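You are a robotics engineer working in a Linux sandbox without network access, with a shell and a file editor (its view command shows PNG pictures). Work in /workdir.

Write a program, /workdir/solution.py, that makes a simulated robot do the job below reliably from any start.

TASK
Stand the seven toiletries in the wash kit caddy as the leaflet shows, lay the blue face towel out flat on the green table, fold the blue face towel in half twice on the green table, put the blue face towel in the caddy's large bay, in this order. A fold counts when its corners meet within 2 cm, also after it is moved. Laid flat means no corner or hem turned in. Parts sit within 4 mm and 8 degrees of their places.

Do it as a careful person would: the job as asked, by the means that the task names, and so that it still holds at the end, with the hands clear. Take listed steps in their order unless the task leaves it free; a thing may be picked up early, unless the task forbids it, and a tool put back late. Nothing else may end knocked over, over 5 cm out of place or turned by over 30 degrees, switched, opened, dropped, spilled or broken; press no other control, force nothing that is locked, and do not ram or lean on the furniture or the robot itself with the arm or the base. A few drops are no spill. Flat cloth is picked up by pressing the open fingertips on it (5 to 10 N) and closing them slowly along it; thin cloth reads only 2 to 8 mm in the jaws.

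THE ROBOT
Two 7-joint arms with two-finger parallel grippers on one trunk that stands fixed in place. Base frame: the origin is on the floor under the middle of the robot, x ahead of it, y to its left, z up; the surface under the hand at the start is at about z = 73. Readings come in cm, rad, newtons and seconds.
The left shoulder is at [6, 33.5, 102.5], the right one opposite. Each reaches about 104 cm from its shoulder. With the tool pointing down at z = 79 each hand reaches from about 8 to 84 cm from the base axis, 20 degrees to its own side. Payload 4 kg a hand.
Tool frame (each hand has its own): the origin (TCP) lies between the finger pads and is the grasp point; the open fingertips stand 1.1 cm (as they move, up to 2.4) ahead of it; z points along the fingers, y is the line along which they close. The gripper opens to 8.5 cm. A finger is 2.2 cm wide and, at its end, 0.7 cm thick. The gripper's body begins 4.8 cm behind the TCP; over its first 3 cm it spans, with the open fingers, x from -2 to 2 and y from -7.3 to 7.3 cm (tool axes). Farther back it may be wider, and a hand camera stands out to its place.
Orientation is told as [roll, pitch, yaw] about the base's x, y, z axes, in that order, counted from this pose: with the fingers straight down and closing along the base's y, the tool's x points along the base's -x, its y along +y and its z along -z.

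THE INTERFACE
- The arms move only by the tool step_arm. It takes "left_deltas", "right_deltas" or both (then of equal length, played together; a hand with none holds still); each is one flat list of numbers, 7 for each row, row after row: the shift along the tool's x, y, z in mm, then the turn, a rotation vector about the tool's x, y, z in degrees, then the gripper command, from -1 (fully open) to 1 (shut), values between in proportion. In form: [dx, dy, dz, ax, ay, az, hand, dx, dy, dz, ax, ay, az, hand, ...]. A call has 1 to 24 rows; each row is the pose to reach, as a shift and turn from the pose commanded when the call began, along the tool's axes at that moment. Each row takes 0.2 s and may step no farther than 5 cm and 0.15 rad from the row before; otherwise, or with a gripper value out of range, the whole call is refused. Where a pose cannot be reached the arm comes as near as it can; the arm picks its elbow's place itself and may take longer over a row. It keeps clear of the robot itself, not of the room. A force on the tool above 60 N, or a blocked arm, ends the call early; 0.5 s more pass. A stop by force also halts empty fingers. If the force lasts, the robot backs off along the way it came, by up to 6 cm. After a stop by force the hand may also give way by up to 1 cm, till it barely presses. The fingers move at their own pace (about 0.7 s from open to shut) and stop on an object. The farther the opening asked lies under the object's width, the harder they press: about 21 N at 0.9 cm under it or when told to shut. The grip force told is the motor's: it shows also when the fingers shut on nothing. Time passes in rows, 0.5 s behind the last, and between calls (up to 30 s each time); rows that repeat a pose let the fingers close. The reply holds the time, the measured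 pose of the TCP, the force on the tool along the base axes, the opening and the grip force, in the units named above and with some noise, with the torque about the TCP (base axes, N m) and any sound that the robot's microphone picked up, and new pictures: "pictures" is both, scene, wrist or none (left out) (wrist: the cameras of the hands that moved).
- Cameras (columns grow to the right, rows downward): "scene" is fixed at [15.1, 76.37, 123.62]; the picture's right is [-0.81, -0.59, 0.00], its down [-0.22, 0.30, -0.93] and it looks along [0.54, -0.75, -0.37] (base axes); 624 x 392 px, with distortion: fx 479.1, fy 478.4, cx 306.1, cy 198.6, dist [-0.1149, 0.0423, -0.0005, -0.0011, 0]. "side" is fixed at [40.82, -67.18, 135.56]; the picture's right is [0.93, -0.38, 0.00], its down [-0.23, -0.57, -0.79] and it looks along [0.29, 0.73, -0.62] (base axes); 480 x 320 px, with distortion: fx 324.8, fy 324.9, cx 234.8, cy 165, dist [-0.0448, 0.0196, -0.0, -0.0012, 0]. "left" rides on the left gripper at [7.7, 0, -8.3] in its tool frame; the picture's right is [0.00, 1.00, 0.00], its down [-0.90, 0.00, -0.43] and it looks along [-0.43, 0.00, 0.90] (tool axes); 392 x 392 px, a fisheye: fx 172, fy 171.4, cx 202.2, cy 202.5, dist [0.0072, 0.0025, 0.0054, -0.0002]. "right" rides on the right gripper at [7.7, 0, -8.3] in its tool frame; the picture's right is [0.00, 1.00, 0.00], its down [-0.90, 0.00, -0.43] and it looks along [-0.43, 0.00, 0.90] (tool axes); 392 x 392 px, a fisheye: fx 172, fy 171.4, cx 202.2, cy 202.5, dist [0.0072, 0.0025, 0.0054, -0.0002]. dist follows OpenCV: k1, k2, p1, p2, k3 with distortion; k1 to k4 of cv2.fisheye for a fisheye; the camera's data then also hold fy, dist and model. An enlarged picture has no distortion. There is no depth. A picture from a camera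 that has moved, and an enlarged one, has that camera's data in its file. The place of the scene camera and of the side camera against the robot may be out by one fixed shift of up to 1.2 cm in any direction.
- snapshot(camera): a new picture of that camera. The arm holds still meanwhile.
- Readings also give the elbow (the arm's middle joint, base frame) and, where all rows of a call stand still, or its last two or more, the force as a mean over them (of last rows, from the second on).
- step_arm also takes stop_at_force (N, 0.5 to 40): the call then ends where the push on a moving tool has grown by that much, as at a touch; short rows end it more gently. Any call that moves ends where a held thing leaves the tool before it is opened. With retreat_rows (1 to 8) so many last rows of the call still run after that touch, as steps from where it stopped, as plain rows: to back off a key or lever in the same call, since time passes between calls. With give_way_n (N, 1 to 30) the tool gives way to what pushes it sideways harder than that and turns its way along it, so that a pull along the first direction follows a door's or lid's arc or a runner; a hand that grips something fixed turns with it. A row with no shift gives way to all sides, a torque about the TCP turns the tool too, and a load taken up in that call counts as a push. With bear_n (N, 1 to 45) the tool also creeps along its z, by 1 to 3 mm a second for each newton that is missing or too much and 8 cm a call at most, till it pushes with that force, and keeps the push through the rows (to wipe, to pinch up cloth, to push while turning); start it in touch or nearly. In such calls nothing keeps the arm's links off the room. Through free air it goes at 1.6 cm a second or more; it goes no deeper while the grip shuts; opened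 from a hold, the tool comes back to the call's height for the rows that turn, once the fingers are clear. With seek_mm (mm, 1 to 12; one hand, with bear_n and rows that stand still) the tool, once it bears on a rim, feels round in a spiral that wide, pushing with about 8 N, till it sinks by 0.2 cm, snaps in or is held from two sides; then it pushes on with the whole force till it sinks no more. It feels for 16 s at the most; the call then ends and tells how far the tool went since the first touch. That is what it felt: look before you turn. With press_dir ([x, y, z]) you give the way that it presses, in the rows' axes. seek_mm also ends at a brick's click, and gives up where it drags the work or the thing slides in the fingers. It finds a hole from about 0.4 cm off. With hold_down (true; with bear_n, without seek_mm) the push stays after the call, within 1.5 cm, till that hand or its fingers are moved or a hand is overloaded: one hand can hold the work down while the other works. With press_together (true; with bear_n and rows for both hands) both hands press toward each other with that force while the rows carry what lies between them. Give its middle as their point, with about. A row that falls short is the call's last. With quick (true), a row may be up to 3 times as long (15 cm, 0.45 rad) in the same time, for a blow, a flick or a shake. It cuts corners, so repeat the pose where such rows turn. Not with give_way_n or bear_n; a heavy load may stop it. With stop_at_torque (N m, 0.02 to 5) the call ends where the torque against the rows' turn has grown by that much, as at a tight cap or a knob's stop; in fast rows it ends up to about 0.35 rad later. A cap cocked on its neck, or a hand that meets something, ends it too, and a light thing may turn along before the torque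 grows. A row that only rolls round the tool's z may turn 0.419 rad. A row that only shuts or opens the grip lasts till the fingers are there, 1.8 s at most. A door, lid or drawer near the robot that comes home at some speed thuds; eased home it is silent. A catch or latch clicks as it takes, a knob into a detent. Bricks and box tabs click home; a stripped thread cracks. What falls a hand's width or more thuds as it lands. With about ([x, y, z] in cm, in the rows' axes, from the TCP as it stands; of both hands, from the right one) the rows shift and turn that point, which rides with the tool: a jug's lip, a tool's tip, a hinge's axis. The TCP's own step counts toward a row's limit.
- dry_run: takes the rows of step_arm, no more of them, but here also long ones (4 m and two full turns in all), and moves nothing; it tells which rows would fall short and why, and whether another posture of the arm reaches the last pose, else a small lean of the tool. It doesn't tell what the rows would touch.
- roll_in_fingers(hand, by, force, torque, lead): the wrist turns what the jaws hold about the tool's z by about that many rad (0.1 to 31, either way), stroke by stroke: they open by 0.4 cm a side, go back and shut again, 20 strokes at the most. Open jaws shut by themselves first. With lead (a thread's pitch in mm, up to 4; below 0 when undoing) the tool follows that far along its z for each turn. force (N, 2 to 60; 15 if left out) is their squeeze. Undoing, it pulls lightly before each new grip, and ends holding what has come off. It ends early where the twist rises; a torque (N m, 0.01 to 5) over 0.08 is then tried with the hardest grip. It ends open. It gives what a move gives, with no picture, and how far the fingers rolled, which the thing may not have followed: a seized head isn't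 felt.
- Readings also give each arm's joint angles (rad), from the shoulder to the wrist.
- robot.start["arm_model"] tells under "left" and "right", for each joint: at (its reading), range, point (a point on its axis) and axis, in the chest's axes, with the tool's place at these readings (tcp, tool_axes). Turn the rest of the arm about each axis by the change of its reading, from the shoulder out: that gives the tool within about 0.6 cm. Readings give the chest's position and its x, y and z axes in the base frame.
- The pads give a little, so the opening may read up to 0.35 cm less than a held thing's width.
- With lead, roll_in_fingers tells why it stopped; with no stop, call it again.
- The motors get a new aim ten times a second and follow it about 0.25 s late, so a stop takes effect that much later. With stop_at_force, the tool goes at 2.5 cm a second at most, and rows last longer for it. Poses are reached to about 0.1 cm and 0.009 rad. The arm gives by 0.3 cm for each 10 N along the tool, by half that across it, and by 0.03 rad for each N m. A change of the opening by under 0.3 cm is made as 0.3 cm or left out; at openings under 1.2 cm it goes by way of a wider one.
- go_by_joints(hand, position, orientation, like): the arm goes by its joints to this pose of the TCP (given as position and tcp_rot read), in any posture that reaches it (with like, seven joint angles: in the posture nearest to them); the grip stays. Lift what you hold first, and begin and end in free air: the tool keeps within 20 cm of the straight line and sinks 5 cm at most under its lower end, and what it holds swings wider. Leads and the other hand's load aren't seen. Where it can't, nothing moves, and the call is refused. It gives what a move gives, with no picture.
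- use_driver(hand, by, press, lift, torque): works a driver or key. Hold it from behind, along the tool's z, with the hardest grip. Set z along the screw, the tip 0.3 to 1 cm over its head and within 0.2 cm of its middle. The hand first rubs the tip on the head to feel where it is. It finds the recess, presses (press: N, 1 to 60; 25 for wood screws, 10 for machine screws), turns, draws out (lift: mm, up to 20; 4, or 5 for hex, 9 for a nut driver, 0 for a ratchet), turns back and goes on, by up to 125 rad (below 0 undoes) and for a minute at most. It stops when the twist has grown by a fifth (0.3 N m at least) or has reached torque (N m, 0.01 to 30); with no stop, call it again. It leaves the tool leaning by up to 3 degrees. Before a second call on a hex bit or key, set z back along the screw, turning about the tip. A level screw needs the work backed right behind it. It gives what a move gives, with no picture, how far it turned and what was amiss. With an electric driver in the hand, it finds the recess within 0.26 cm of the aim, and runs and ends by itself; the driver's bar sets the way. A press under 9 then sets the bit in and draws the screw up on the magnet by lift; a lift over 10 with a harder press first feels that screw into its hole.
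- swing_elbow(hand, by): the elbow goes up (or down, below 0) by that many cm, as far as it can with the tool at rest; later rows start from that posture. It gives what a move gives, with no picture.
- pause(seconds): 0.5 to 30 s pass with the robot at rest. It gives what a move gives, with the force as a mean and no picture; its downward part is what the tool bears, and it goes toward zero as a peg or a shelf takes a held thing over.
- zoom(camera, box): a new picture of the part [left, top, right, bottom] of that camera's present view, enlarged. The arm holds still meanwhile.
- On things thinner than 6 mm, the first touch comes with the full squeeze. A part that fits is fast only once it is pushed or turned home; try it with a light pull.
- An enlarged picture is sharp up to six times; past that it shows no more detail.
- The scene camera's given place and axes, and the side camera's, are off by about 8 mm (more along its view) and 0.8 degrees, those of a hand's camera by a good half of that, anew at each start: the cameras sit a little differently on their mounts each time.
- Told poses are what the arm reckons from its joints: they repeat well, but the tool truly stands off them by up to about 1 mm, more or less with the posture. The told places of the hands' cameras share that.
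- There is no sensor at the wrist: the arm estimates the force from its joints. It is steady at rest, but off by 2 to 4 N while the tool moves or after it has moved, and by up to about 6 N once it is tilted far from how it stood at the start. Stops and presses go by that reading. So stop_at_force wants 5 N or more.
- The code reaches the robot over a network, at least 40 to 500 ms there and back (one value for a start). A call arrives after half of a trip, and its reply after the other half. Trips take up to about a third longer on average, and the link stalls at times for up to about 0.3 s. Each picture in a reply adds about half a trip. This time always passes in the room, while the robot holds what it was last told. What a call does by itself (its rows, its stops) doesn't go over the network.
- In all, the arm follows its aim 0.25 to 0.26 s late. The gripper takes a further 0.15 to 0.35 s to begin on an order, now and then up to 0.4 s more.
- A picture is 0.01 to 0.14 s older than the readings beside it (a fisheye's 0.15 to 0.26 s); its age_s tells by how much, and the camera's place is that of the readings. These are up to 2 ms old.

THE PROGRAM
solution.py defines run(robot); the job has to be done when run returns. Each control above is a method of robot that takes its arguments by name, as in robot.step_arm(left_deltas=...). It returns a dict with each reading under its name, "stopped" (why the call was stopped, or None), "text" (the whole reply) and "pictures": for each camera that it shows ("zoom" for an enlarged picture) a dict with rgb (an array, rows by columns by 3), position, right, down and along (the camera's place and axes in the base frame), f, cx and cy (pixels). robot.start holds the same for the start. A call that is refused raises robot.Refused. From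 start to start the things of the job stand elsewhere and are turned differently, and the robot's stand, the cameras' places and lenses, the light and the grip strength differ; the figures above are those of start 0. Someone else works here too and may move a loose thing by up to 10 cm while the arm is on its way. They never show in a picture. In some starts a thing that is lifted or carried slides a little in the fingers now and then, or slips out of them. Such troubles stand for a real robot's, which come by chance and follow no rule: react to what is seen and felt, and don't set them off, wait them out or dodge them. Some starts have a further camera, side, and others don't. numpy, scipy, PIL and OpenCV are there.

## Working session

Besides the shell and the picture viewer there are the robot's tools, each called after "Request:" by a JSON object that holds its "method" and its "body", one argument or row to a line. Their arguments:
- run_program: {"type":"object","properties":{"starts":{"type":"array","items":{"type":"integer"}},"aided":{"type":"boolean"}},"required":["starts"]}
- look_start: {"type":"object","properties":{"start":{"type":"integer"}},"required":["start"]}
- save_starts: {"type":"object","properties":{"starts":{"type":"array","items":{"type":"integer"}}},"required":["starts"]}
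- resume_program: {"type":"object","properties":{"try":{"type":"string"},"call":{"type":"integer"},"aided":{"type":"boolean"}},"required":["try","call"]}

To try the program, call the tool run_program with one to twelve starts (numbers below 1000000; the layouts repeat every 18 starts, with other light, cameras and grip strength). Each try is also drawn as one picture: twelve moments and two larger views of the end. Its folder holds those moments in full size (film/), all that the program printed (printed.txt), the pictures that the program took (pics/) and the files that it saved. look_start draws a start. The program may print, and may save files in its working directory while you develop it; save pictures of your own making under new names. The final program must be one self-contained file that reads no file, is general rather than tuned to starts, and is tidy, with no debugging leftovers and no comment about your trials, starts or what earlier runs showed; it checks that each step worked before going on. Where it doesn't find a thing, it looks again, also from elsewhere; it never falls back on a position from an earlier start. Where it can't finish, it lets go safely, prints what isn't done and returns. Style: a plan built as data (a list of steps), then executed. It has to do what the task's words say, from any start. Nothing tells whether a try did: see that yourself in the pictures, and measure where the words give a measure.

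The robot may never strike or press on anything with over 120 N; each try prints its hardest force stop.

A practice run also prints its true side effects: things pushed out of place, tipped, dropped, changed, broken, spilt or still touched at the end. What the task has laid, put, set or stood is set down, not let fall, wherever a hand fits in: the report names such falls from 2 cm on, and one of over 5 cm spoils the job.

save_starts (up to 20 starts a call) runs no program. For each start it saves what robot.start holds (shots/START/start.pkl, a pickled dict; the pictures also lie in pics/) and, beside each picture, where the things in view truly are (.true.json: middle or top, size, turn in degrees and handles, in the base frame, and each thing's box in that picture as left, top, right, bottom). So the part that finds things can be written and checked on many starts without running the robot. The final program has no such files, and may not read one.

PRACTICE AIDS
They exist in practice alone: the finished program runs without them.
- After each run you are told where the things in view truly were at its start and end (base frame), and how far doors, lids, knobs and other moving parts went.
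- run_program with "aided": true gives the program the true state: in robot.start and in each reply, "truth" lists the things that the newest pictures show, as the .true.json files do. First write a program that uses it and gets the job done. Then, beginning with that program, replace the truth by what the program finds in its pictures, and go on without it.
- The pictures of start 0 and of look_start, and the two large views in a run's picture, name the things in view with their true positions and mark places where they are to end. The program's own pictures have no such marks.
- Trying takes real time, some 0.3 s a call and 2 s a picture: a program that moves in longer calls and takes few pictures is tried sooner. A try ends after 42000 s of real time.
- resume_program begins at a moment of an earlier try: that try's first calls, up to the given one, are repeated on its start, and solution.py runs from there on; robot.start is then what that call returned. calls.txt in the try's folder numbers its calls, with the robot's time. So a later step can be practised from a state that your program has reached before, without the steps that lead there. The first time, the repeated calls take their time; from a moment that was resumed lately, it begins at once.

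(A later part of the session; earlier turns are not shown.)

Request:
{"method": "run_program", "body": {
  "starts": [354,345,365,366,367,369,371,373],
  "aided": true
}}

```text
start 354: the program ran to its end; ended at 749 s after 450 calls; force stops 0; side effects: none; picture: runs/029_start354/film.png
truly, at the start (base frame, cm): wash kit caddy middle [70.7, -20.6, 74.2], turned -95.0 degrees; shampoo bottle middle [50.1, -27.7, 77.4], turned 172.0 degrees; cologne bottle middle [44.5, -20.1, 77.4], turned 46.0 degrees; mouthwash bottle middle [49.6, -36.7, 76.9], turned -169.0 degrees; lotion bottle middle [73.1, -37.5, 77.0], turned -122.0 degrees; soap box middle [50.0, 2.0, 76.6], turned -40.0 degrees; toothpaste box middle [56.2, -35.9, 78.2], turned -63.0 degrees; talc box middle [50.7, -7.1, 76.8], turned 101.0 degrees; blue face towel middle [68.5, 6.0, 74.8], its own corners [[67.3, 8.1, 73.3], [59.0, 3.1, 74.2], [73.2, -7.2, 73.3], [79.7, 16.7, 73.5]], 43% lying open; green table top [74.7, 27.0, 73.0], turned -90.0 degrees; caddy's large bay top [75.5, -21.1, 73.4], turned -95.0 degrees; orange plug middle [49.6, -47.2, 73.5], turned 0.0 degrees; red plug middle [54.2, -47.2, 73.5], turned 0.0 degrees; price block middle [46.2, 25.0, 75.0], turned -90.0 degrees; green plug middle [45.2, -47.1, 73.6], turned 0.0 degrees; blue plug middle [58.7, -58.6, 73.6], turned 0.0 degrees
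truly, at the end (base frame, cm): wash kit caddy middle [70.8, -20.6, 74.2], turned -95.0 degrees; shampoo bottle middle [64.4, -13.4, 77.8], turned 168.0 degrees; cologne bottle middle [64.1, -17.9, 77.8], turned 43.0 degrees; mouthwash bottle middle [63.7, -22.4, 77.3], turned -118.0 degrees; lotion bottle middle [63.3, -26.8, 77.4], turned -125.0 degrees; soap box middle [59.1, -14.0, 77.0], turned 85.0 degrees; toothpaste box middle [58.6, -20.1, 78.6], turned -95.0 degrees; talc box middle [58.1, -25.5, 77.2], turned 85.0 degrees; blue face towel middle [76.0, -20.7, 74.8], its own corners [[82.0, -28.5, 74.7], [81.7, -28.1, 74.2], [81.6, -27.9, 73.7], [82.3, -27.1, 75.7]], 26% lying open; green table top [74.7, 27.0, 73.0], turned -90.0 degrees; caddy's large bay top [75.5, -21.0, 73.4], turned -95.0 degrees; red plug middle [54.2, -47.2, 73.5], turned 0.0 degrees; wash kit leaflet middle [97.3, -16.7, 86.3], turned -91.0 degrees; orange plug middle [49.6, -47.2, 73.5], turned 0.0 degrees; blue plug middle [58.7, -58.6, 73.6], turned 0.0 degrees; green plug middle [45.2, -47.1, 73.6], turned 0.0 degrees
all steps are done

start 345: the program ran to its end; ended at 870 s after 534 calls; force stops 0; side effects: none; picture: runs/029_start345/film.png
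truly, at the start (base frame, cm): wash kit caddy middle [58.4, -29.1, 74.2], turned -93.0 degrees; shampoo bottle middle [68.4, -43.4, 77.4], turned -44.0 degrees; cologne bottle middle [44.8, -13.1, 77.4], turned 26.0 degrees; mouthwash bottle middle [38.1, -22.8, 76.9], turned -10.0 degrees; lotion bottle middle [32.4, -44.2, 77.0], turned -16.0 degrees; soap box middle [33.1, -13.0, 76.6], turned 93.0 degrees; toothpaste box middle [34.6, -36.3, 78.2], turned -118.0 degrees; talc box middle [40.7, 2.2, 76.8], turned -25.0 degrees; blue face towel middle [59.9, 7.0, 74.7], its own corners [[59.0, 8.7, 73.3], [49.3, 3.5, 74.7], [66.5, -6.6, 73.3], [70.2, 18.6, 73.5]], 46% lying open; green table top [64.7, 22.0, 73.0], turned -90.0 degrees; caddy's large bay top [63.2, -29.4, 73.4], turned -93.0 degrees; price block middle [36.2, 20.0, 75.0], turned -90.0 degrees; red plug middle [44.2, -52.2, 73.5], turned 0.0 degrees; orange plug middle [39.6, -52.2, 73.5], turned 0.0 degrees; green plug middle [35.2, -52.1, 73.6], turned 0.0 degrees; blue plug middle [48.7, -63.6, 73.6], turned 0.0 degrees
truly, at the end (base frame, cm): wash kit caddy middle [58.4, -29.1, 74.2], turned -93.0 degrees; shampoo bottle middle [51.9, -22.1, 77.8], turned -45.0 degrees; cologne bottle middle [51.7, -26.6, 77.8], turned 24.0 degrees; mouthwash bottle middle [51.4, -31.1, 77.3], turned -11.0 degrees; lotion bottle middle [51.1, -35.4, 77.4], turned -18.0 degrees; soap box middle [46.6, -22.8, 77.0], turned 87.0 degrees; toothpaste box middle [46.3, -29.0, 78.6], turned -93.0 degrees; talc box middle [45.9, -34.4, 77.2], turned 87.0 degrees; blue face towel middle [63.1, -29.4, 74.8], its own corners [[68.1, -38.1, 74.6], [67.5, -37.9, 74.0], [68.3, -37.4, 73.7], [68.5, -36.9, 75.9]],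 25% lying open; green table top [64.7, 22.0, 73.0], turned -90.0 degrees; caddy's large bay top [63.2, -29.4, 73.4], turned -93.0 degrees; red plug middle [44.2, -52.2, 73.5], turned 0.0 degrees; orange plug middle [39.6, -52.2, 73.5], turned 0.0 degrees; blue plug middle [48.7, -63.6, 73.6], turned 0.0 degrees; green plug middle [35.2, -52.1, 73.6], turned 0.0 degrees; red lead middle [44.2, -65.4, 73.3]
all steps are done

start 365: the program ran to its end; ended at 619 s after 412 calls; force stops 0; side effects: none; picture: runs/029_start365/film.png
truly, at the start (base frame, cm): wash kit caddy middle [58.3, -27.0, 74.2], turned -90.0 degrees; shampoo bottle middle [36.6, -33.6, 77.4], turned -1.0 degrees; cologne bottle middle [44.3, -41.9, 77.4], turned 39.0 degrees; mouthwash bottle middle [67.0, -42.8, 76.9], turned 49.0 degrees; lotion bottle middle [37.2, -41.5, 77.0], turned -69.0 degrees; soap box middle [35.0, -5.3, 76.6], turned 148.0 degrees; toothpaste box middle [36.0, -16.1, 78.2], turned -170.0 degrees; talc box middle [50.7, -42.9, 76.8], turned 161.0 degrees; blue face towel middle [52.0, 4.5, 74.8], its own corners [[51.5, 6.2, 73.3], [43.2, 0.3, 75.7], [60.4, -6.6, 73.3], [57.8, 18.4, 73.5]], 43% lying open; green table top [64.7, 22.0, 73.0], turned -90.0 degrees; caddy's large bay top [63.1, -27.0, 73.4], turned -90.0 degrees; red plug middle [44.2, -52.2, 73.5], turned 0.0 degrees; price block middle [36.2, 20.0, 75.0], turned -90.0 degrees; orange plug middle [39.6, -52.2, 73.5], turned 0.0 degrees; green plug middle [35.2, -52.1, 73.6], turned 0.0 degrees; blue plug middle [48.7, -63.6, 73.6], turned 0.0 degrees
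truly, at the end (base frame, cm): wash kit caddy middle [58.3, -27.0, 74.2], turned -90.0 degrees; shampoo bottle middle [51.4, -20.4, 77.8], turned 8.0 degrees; cologne bottle middle [51.4, -24.9, 77.8], turned -4.0 degrees; mouthwash bottle middle [51.5, -29.4, 77.3], turned 51.0 degrees; lotion bottle middle [51.3, -33.8, 77.4], turned -67.0 degrees; soap box middle [46.2, -21.3, 77.0], turned -90.0 degrees; toothpaste box middle [46.1, -27.6, 78.6], turned -90.0 degrees; talc box middle [46.1, -33.1, 77.2], turned -90.0 degrees; blue face towel middle [63.5, -27.0, 74.8], its own corners [[69.4, -35.2, 74.6], [69.4, -34.8, 74.1], [69.6, -34.0, 73.7], [69.5, -33.7, 76.0]], 26% lying open; green table top [64.7, 22.0, 73.0], turned -90.0 degrees; caddy's large bay top [63.1, -27.0, 73.4], turned -90.0 degrees; red plug middle [44.2, -52.2, 73.5], turned 0.0 degrees; orange plug middle [39.6, -52.2, 73.5], turned 0.0 degrees; blue plug middle [48.7, -63.6, 73.6], turned 0.0 degrees; wash kit leaflet middle [84.8, -23.7, 86.3], turned -89.0 degrees; green plug middle [35.2, -52.1, 73.6], turned 0.0 degrees
all steps are done

start 366: the program ran to its end; ended at 628 s after 436 calls; force stops 0; side effects: none; picture: runs/029_start366/film.png
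truly, at the start (base frame, cm): wash kit caddy middle [63.3, -32.0, 74.2], turned -90.0 degrees; shampoo bottle middle [44.3, -32.8, 77.4], turned -42.0 degrees; cologne bottle middle [39.4, -41.2, 77.4], turned 7.0 degrees; mouthwash bottle middle [71.7, -45.8, 76.9], turned 12.0 degrees; lotion bottle middle [45.2, -43.7, 77.0], turned -156.0 degrees; soap box middle [45.2, -11.3, 76.6], turned 144.0 degrees; toothpaste box middle [43.0, -17.0, 78.2], turned -163.0 degrees; talc box middle [43.0, -21.8, 76.8], turned 161.0 degrees; blue face towel middle [61.6, 0.7, 74.6], its own corners [[60.7, 2.2, 73.3], [52.3, -3.7, 75.3], [69.8, -10.9, 73.3], [69.3, 14.8, 73.5]], 45% lying open; green table top [69.7, 17.0, 73.0], turned -90.0 degrees; caddy's large bay top [68.1, -32.0, 73.4], turned -90.0 degrees; red plug middle [49.2, -57.2, 73.5], turned 0.0 degrees; orange plug middle [44.6, -57.2, 73.5], turned 0.0 degrees; green plug middle [40.2, -57.1, 73.6], turned 0.0 degrees; price block middle [41.2, 15.0, 75.0], turned -90.0 degrees; wash kit leaflet middle [89.5, -28.8, 86.3], turned -92.0 degrees
truly, at the end (base frame, cm): wash kit caddy middle [63.3, -32.0, 74.2], turned -90.0 degrees; shampoo bottle middle [56.4, -25.4, 77.8], turned -41.0 degrees; cologne bottle middle [56.4, -30.0, 77.8], turned -21.0 degrees; mouthwash bottle middle [56.4, -34.4, 77.3], turned 14.0 degrees; lotion bottle middle [56.4, -38.9, 77.4], turned -148.0 degrees; soap box middle [51.1, -26.4, 77.0], turned -90.0 degrees; toothpaste box middle [51.2, -32.6, 78.6], turned -90.0 degrees; talc box middle [51.2, -38.0, 77.2], turned -90.0 degrees; blue face towel middle [68.1, -32.0, 74.9], its own corners [[74.1, -40.2, 74.4], [72.9, -39.9, 74.1], [73.3, -39.5, 73.7], [74.2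, -39.1, 75.5]], 26% lying open; green table top [69.7, 17.0, 73.0], turned -90.0 degrees; caddy's large bay top [68.1, -32.0, 73.4], turned -90.0 degrees; red plug middle [49.2, -57.2, 73.5], turned 0.0 degrees; orange plug middle [44.6, -57.2, 73.5], turned 0.0 degrees; blue plug middle [53.7, -68.5, 73.6], turned 0.0 degrees; wash kit leaflet middle [89.5, -28.8, 86.3], turned -92.0 degrees; green plug middle [40.2, -57.1, 73.6], turned 0.0 degrees
all steps are done

start 367: the program ran to its end; ended at 871 s after 472 calls; force stops 0; side effects: none; picture: runs/029_start367/film.png
truly, at the start (base frame, cm): wash kit caddy middle [53.3, -22.0, 74.2], turned -90.0 degrees; shampoo bottle middle [49.2, -36.3, 77.4], turned -49.0 degrees; cologne bottle middle [32.7, -12.3, 77.4], turned 33.0 degrees; mouthwash bottle middle [27.9, -31.3, 76.9], turned 169.0 degrees; lotion bottle middle [35.5, -37.4, 77.0], turned -63.0 degrees; soap box middle [34.1, -29.9, 76.6], turned -82.0 degrees; toothpaste box middle [33.5, -18.9, 78.2], turned 113.0 degrees; talc box middle [33.1, 7.1, 76.8], turned 122.0 degrees; blue face towel middle [45.9, 9.2, 74.7], its own corners [[44.8, 10.5, 73.4], [36.7, 3.6, 75.1], [54.8, -1.8, 73.3], [52.9, 23.4, 73.5]], 44% lying open; green table top [59.7, 27.0, 73.0], turned -90.0 degrees; caddy's large bay top [58.1, -22.0, 73.4], turned -90.0 degrees; price block middle [31.2, 25.0, 75.0], turned -90.0 degrees; red plug middle [39.2, -47.2, 73.5], turned 0.0 degrees; orange plug middle [34.6, -47.2, 73.5], turned 0.0 degrees; green plug middle [30.2, -47.1, 73.6], turned 0.0 degrees; blue plug middle [43.7, -58.6, 73.6], turned 0.0 degrees
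truly, at the end (base frame, cm): wash kit caddy middle [53.3, -22.0, 74.2], turned -90.0 degrees; shampoo bottle middle [46.4, -15.4, 77.8], turned -48.0 degrees; cologne bottle middle [46.4, -19.9, 77.8], turned 58.0 degrees; mouthwash bottle middle [46.4, -24.4, 77.3], turned 78.0 degrees; lotion bottle middle [46.4, -28.8, 77.4], turned -61.0 degrees; soap box middle [41.1, -16.5, 77.0], turned 90.0 degrees; toothpaste box middle [41.1, -22.6, 78.6], turned 90.0 degrees; talc box middle [41.2, -27.9, 77.2], turned 90.0 degrees; blue face towel middle [58.3, -22.7, 74.9], its own corners [[63.9, -31.2, 73.9], [63.7, -30.5, 73.8], [63.9, -29.4, 73.7], [64.6, -29.8, 76.0]], 26% lying open; green table top [59.7, 27.0, 73.0], turned -90.0 degrees; caddy's large bay top [58.1, -22.0, 73.4], turned -90.0 degrees; red plug middle [39.2, -47.2, 73.5], turned 0.0 degrees; yellow t-shirt middle [46.9, 48.0, 75.2], its own corners (two of the hem, then the upper outer ends) [[41.9, 45.7, 73.3], [47.3, 48.6, 73.2], [50.1, 41.8, 73.1], [42.5, 59.5, 73.1]], the middle of its top edge [51.4, 51.5, 73.2], 22% lying open; blue plug middle [43.7, -58.6, 73.6], turned 0.0 degrees; orange plug middle [34.6, -47.2, 73.5], turned 0.0 degrees; wash kit leaflet middle [80.5, -19.0, 86.3], turned -89.0 degrees
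all steps are done

start 369: the program ran to its end; ended at 787 s after 461 calls; force stops 0; side effects: none; picture: runs/029_start369/film.png
truly, at the start (base frame, cm): wash kit caddy middle [59.0, -15.4, 74.2], turned -87.0 degrees; shampoo bottle middle [37.7, -7.4, 77.4], turned 155.0 degrees; cologne bottle middle [42.7, -34.1, 77.4], turned 90.0 degrees; mouthwash bottle middle [72.5, -31.2, 76.9], turned -121.0 degrees; lotion bottle middle [30.2, -11.2, 77.0], turned -123.0 degrees; soap box middle [37.9, 8.8, 76.6], turned -172.0 degrees; toothpaste box middle [38.2, -15.6, 78.2], turned -158.0 degrees; talc box middle [36.6, -25.3, 76.8], turned 96.0 degrees; blue face towel middle [57.4, 18.4, 74.9], its own corners [[56.3, 20.0, 73.3], [48.0, 13.5, 74.6], [66.3, 7.0, 73.3], [65.1, 30.9, 73.4]], 40% lying open; green table top [64.7, 32.0, 73.0], turned -90.0 degrees; caddy's large bay top [63.8, -15.2, 73.4], turned -87.0 degrees; price block middle [36.2, 30.0, 75.0], turned -90.0 degrees; red plug middle [44.2, -42.2, 73.5], turned 0.0 degrees; orange plug middle [39.6, -42.2, 73.5], turned 0.0 degrees; yellow t-shirt middle [51.9, 53.0, 75.2], its own corners (two of the hem, then the upper outer ends) [[46.9, 50.7, 73.3], [52.3, 53.6, 73.2], [55.1, 46.8, 73.1], [47.5, 64.5, 73.1]], the middle of its top edge [56.4, 56.5, 73.2], 22% lying open; green plug middle [35.2, -42.1, 73.6], turned 0.0 degrees
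truly, at the end (base frame, cm): wash kit caddy middle [59.0, -15.4, 74.2], turned -87.0 degrees; shampoo bottle middle [51.8, -9.2, 77.8], turned 160.0 degrees; cologne bottle middle [52.0, -13.7, 77.8], turned 87.0 degrees; mouthwash bottle middle [52.1, -18.2, 77.3], turned -123.0 degrees; lotion bottle middle [52.4, -22.6, 77.4], turned -125.0 degrees; soap box middle [46.5, -10.5, 77.0], turned -87.0 degrees; toothpaste box middle [47.0, -16.7, 78.6], turned -87.0 degrees; talc box middle [47.1, -22.0, 77.2], turned 93.0 degrees; blue face towel middle [64.0, -16.2, 74.8], its own corners [[70.4, -23.9, 74.3], [70.4, -23.9, 73.7], [69.4, -22.5, 73.7], [71.2, -22.5, 75.9]], 27% lying open; green table top [64.7, 32.0, 73.0], turned -90.0 degrees; caddy's large bay top [63.8, -15.2, 73.4], turned -87.0 degrees; red plug middle [44.2, -42.2, 73.5], turned 0.0 degrees; yellow t-shirt middle [51.9, 53.0, 75.2], its own corners (two of the hem, then the upper outer ends) [[46.9, 50.7, 73.3], [52.3, 53.6, 73.2], [55.1, 46.8, 73.1], [47.5, 64.5, 73.1]], the middle of its top edge [56.4, 56.5, 73.2], 22% lying open; blue plug middle [48.7, -53.6, 73.6], turned 0.0 degrees; orange plug middle [39.6, -42.2, 73.5], turned 0.0 degrees; wash kit leaflet middle [87.1, -6.6, 86.3], turned -89.0 degrees
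all steps are done

start 371: the program ran to its end; ended at 844 s after 475 calls; force stops 0; side effects: none; picture: runs/029_start371/film.png
truly, at the start (base frame, cm): wash kit caddy middle [61.2, -27.8, 74.2], turned -91.0 degrees; shampoo bottle middle [41.6, -20.9, 77.4], turned -126.0 degrees; cologne bottle middle [43.1, -37.7, 77.4], turned 136.0 degrees; mouthwash bottle middle [46.6, -43.7, 76.9], turned 43.0 degrees; lotion bottle middle [64.1, -43.2, 77.0], turned -110.0 degrees; soap box middle [47.3, -13.2, 76.6], turned 159.0 degrees; toothpaste box middle [40.8, 7.6, 78.2], turned -100.0 degrees; talc box middle [40.9, -5.8, 76.8], turned 71.0 degrees; blue face towel middle [63.6, 0.5, 74.8], its own corners [[62.7, 2.5, 73.3], [53.7, -3.5, 75.1], [70.8, -11.8, 73.3], [72.8, 12.2, 73.3]], 41% lying open; green table top [69.7, 22.0, 73.0], turned -90.0 degrees; caddy's large bay top [66.0, -27.9, 73.4], turned -91.0 degrees; price block middle [41.2, 20.0, 75.0], turned -90.0 degrees; orange plug middle [44.6, -52.2, 73.5], turned 0.0 degrees; green plug middle [40.2, -52.1, 73.6], turned 0.0 degrees; red plug middle [49.2, -52.2, 73.5], turned 0.0 degrees; yellow t-shirt middle [56.9, 43.0, 75.2], its own corners (two of the hem, then the upper outer ends) [[51.9, 40.6, 73.3], [57.3, 43.6, 73.2], [60.1, 36.8, 73.1], [52.5, 54.5, 73.1]], the middle of its top edge [61.4, 46.5, 73.2], 22% lying open
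truly, at the end (base frame, cm): wash kit caddy middle [61.2, -27.8, 74.2], turned -91.0 degrees; shampoo bottle middle [54.5, -21.1, 77.8], turned -126.0 degrees; cologne bottle middle [54.4, -25.5, 77.8], turned 136.0 degrees; mouthwash bottle middle [54.3, -30.0, 77.3], turned 43.0 degrees; lotion bottle middle [54.2, -34.4, 77.4], turned -109.0 degrees; soap box middle [49.3, -21.8, 77.0], turned -91.0 degrees; toothpaste box middle [49.1, -28.1, 78.6], turned -91.0 degrees; talc box middle [48.9, -33.6, 77.2], turned 89.0 degrees; blue face towel middle [66.3, -27.5, 74.8], its own corners [[72.2, -35.7, 74.6], [72.0, -35.4, 74.1], [72.1, -34.6, 73.7], [72.2, -34.5, 75.6]], 26% lying open; green table top [69.7, 22.0, 73.0], turned -90.0 degrees; caddy's large bay top [66.0, -27.9, 73.4], turned -91.0 degrees; red plug middle [49.2, -52.2, 73.5], turned 0.0 degrees; orange plug middle [44.6, -52.2, 73.5], turned 0.0 degrees; blue plug middle [53.7, -63.6, 73.6], turned 0.0 degrees; green plug middle [40.2, -52.1, 73.6], turned 0.0 degrees; red lead middle [49.2, -65.4, 73.3]
all steps are done

start 373: the program ran to its end; ended at 918 s after 558 calls; force stops 0; side effects: none; picture: runs/029_start373/film.png
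truly, at the start (base frame, cm): wash kit caddy middle [58.3, -17.0, 74.2], turned -90.0 degrees; shampoo bottle middle [35.5, -17.2, 77.4], turned 69.0 degrees; cologne bottle middle [35.9, -27.2, 77.4], turned -114.0 degrees; mouthwash bottle middle [63.0, -34.3, 76.9], turned 104.0 degrees; lotion bottle middle [56.6, -31.7, 77.0], turned 16.0 degrees; soap box middle [48.7, -1.4, 76.6], turned 179.0 degrees; toothpaste box middle [39.1, 5.0, 78.2], turned 166.0 degrees; talc box middle [40.0, -10.5, 76.8], turned 120.0 degrees; blue face towel middle [56.7, 13.3, 74.9], its own corners [[55.7, 14.7, 73.3], [47.4, 8.4, 74.5], [65.0, 1.4, 73.3], [65.0, 25.3, 73.6]], 41% lying open; green table top [64.7, 32.0, 73.0], turned -90.0 degrees; caddy's large bay top [63.1, -17.0, 73.4], turned -90.0 degrees; price block middle [36.2, 30.0, 75.0], turned -90.0 degrees; red plug middle [44.2, -42.2, 73.5], turned 0.0 degrees; orange plug middle [39.6, -42.2, 73.5], turned 0.0 degrees; green plug middle [35.2, -42.1, 73.6], turned 0.0 degrees
truly, at the end (base frame, cm): wash kit caddy middle [58.3, -17.0, 74.2], turned -90.0 degrees; shampoo bottle middle [51.3, -10.5, 77.8], turned 70.0 degrees; cologne bottle middle [51.5, -14.9, 77.8], turned -112.0 degrees; mouthwash bottle middle [51.4, -19.4, 77.3], turned 84.0 degrees; lotion bottle middle [51.4, -23.8, 77.4], turned 20.0 degrees; soap box middle [46.2, -11.4, 77.0], turned -91.0 degrees; toothpaste box middle [46.1, -17.8, 78.6], turned -90.0 degrees; talc box middle [46.1, -23.0, 77.2], turned 90.0 degrees; blue face towel middle [62.8, -17.9, 74.7], its own corners [[68.9, -25.7, 74.6], [68.9, -25.8, 74.0], [69.1, -24.8, 73.7], [69.1, -24.7, 75.9]], 26% lying open; green table top [64.7, 32.0, 73.0], turned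 -90.0 degrees; caddy's large bay top [63.1, -17.0, 73.4], turned -90.0 degrees; red plug middle [44.2, -42.2, 73.5], turned 0.0 degrees; orange plug middle [39.6, -42.2, 73.5], turned 0.0 degrees; blue plug middle [48.7, -53.5, 73.6], turned 0.0 degrees; yellow t-shirt middle [51.9, 53.0, 75.2], its own corners (two of the hem, then the upper outer ends) [[46.8, 50.7, 73.3], [52.3, 53.6, 73.2], [55.1, 46.8, 73.1], [47.5, 64.5, 73.1]], the middle of its top edge [56.4, 56.5, 73.2], 22% lying open; green plug middle [35.2, -42.1, 73.6], turned 0.0 degrees
all steps are done
```

```bash
cd /workdir; ls runs | tail -12; grep '^LAYERS\|^FLAT\|^PRINT' runs/029_*/log.txt | cut -c1-260
```

```text
028_start330
028_start349
028_start354
028_start365
029_start345
029_start354
029_start365
029_start366
029_start367
029_start369
029_start371
029_start373
runs/029_start345/log.txt:PRINT stand the cologne bottle in the caddy: the cologne bottle slipped out of the fingers
runs/029_start345/log.txt:FLAT 0 1.0 True
runs/029_start345/log.txt:PRINT lay the towel out flat: the check failed
runs/029_start345/log.txt:FLAT 1 -1.0 True
runs/029_start345/log.txt:PRINT lay the towel out flat: the check failed
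runs/029_start345/log.txt:FLAT 2 1.0 False
runs/029_start345/log.txt:PRINT lay the towel out flat: the check failed
runs/029_start345/log.txt:FLAT 3 -1.0 True
runs/029_start345/log.txt:FLAT 3 -1.0 True
runs/029_start345/log.txt:LAYERS A 1.50 d 0.84 W 13.05 true A 1.33 d 0.85 max 1.56 x[-0.7 -0.   0.1] y[-0.5 -0.4  0.8]
runs/029_start345/log.txt:LAYERS stroke [-0.21 -0.84] 1.22
runs/029_start345/log.txt:LAYERS A 1.35 d 0.54 W 13.28 true A 1.26 d 0.53 max 1.41 x[-0.6 -0.   0.1] y[-0.7 -0.7  0.5]
runs/029_start345/log.txt:PRINT all steps are done
runs/029_start354/log.txt:FLAT 0 1.0 False
runs/029_start354/log.txt:PRINT lay the towel out flat: the check failed
runs/029_start354/log.txt:FLAT 1 -1.0 True
runs/029_start354/log.txt:FLAT 1 -1.0 True
runs/029_start354/log.txt:LAYERS A 0.93 d -0.50 W 14.08 true A 1.34 d 0.08 max 1.36 x[-0.   0.4  0.6] y[-0.6 -1.3  0.1]
runs/029_start354/log.txt:LAYERS stroke [0.18 1.26] 1.39
runs/029_start354/log.txt:LAYERS A 0.96 d 0.11 W 13.62 true A 1.43 d 0.88 max 1.43 x[0.1 0.5 0.6] y[-0.2 -0.5  0.9]
runs/029_start354/log.txt:PRINT all steps are done
runs/029_start365/log.txt:FLAT 0 1.0 True
runs/029_start365/log.txt:FLAT 0 1.0 True
runs/029_start365/log.txt:LAYERS A 1.41 d 0.18 W 13.56 true A 1.50 d 0.28 max 1.50 x[-0.1 -0.  -0.1] y[-0.8 -1.2  0.3]
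runs/029_start365/log.txt:LAYERS A 1.41 d 0.26 W 13.50 true A 1.50 d 0.28 max 1.50 x[-0.1 -0.  -0.1] y[-0.8 -1.2  0.3]
runs/029_start365/log.txt:PRINT all steps are done
runs/029_start366/log.txt:FLAT 0 1.0 False
runs/029_start366/log.txt:PRINT lay the towel out flat: the check failed
runs/029_start366/log.txt:FLAT 1 -1.0 True
runs/029_start366/log.txt:FLAT 1 -1.0 True
runs/029_start366/log.txt:LAYERS A 0.69 d 0.14 W 13.59 true A 1.10 d 0.55 max 1.53 x[-0.3  0.9  0.8] y[-0.5 -0.6  0.5]
runs/029_start366/log.txt:LAYERS A 0.69 d 0.15 W 13.58 true A 1.10 d 0.55 max 1.53 x[-0.3  0.9  0.8] y[-0.5 -0.5  0.6]
runs/029_start366/log.txt:PRINT all steps are done
runs/029_start367/log.txt:FLAT 0 1.0 False
runs/029_start367/log.txt:PRINT lay the towel out flat: the check failed
runs/029_start367/log.txt:FLAT 1 -1.0 True
runs/029_start367/log.txt:PRINT lay the towel out flat: the check failed
runs/029_start367/log.txt:FLAT 2 1.0 True
runs/029_start367/log.txt:FLAT 2 1.0 True
runs/029_start367/log.txt:LAYERS A 1.68 d 1.21 W 12.77 true A 1.77 d 1.04 max 1.80 x[0.2 0.6 1. ] y[-0.4 -0.7  1. ]
runs/029_start367/log.txt:LAYERS stroke [-0.24 -1.72] 1.27
runs/029_start367/log.txt:LAYERS A 1.56 d 0.50 W 13.32 true A 1.45 d -0.35 max 1.80 x[-0.1  0.1  0.7] y[-1.1 -1.8 -0.3]
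runs/029_start367/log.txt:PRINT all steps are done
runs/029_start369/log.txt:FLAT 0 1.0 False
runs/029_start369/log.txt:PRINT lay the towel out flat: the check failed
runs/029_start369/log.txt:FLAT 1 -1.0 True
runs/029_start369/log.txt:PRINT lay the towel out flat: the check failed
runs/029_start369/log.txt:FLAT 2 1.0 True
runs/029_start369/log.txt:FLAT 2 1.0 True
runs/029_start369/log.txt:LAYERS A 1.83 d 1.10 W 12.85 true A 1.72 d 0.92 max 2.20 x[1. 1. 2.] y[-0.8 -0.8  0.9]
runs/029_start369/log.txt:LAYERS stroke [ 0.16 -1.8 ] 1.22
runs/029_start369/log.txt:LAYERS A 1.38 d -0.00 W 13.70 true A 1.34 d -0.12 max 1.80 x[0.9 0.9 1.8] y[-1.5 -1.5 -0.1]
runs/029_start369/log.txt:PRINT all steps are done
runs/029_start371/log.txt:FLAT 0 1.0 False
runs/029_start371/log.txt:PRINT lay the towel out flat: the check failed
runs/029_start371/log.txt:FLAT 1 1.0 False
runs/029_start371/log.txt:PRINT lay the towel out flat: the check failed
runs/029_start371/log.txt:FLAT 2 -1.0 True
runs/029_start371/log.txt:FLAT 2 -1.0 True
runs/029_start371/log.txt:LAYERS A 1.05 d -0.06 W 13.75 true A 1.19 d 0.11 max 1.20 x[0.  0.3 0.1] y[-0.8 -1.1  0.1]
runs/029_start371/log.txt:LAYERS A 1.05 d -0.04 W 13.73 true A 1.19 d 0.11 max 1.20 x[0.  0.3 0.1] y[-0.8 -1.1  0.1]
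runs/029_start371/log.txt:PRINT all steps are done
runs/029_start373/log.txt:PRINT stand the lotion bottle in the caddy: the lotion bottle slipped out of the fingers
runs/029_start373/log.txt:FLAT 0 1.0 False
runs/029_start373/log.txt:PRINT lay the towel out flat: the check failed
runs/029_start373/log.txt:FLAT 1 -1.0 True
runs/029_start373/log.txt:PRINT lay the towel out flat: the check failed
runs/029_start373/log.txt:FLAT 2 1.0 False
runs/029_start373/log.txt:PRINT lay the towel out flat: the check failed
runs/029_start373/log.txt:FLAT 3 1.0 False
runs/029_start373/log.txt:PRINT lay the towel out flat: the check failed
runs/029_start373/log.txt:FLAT 4 -1.0 True
runs/029_start373/log.txt:FLAT 4 -1.0 True
runs/029_start373/log.txt:LAYERS A 1.86 d 1.01 W 12.92 true A 1.62 d 1.01 max 1.63 x[-0.   0.1  0.1] y[-0.6 -0.3  1. ]
runs/029_start373/log.txt:LAYERS stroke [-0.17 -1.7 ] 1.25
runs/029_start373/log.txt:LAYERS A 1.47 d 0.37 W 13.42 true A 1.12 d 0.10 max 1.12 x[-0.1 -0.1 -0. ] y[-1.  -0.9  0.1]
runs/029_start373/log.txt:PRINT all steps are done
```

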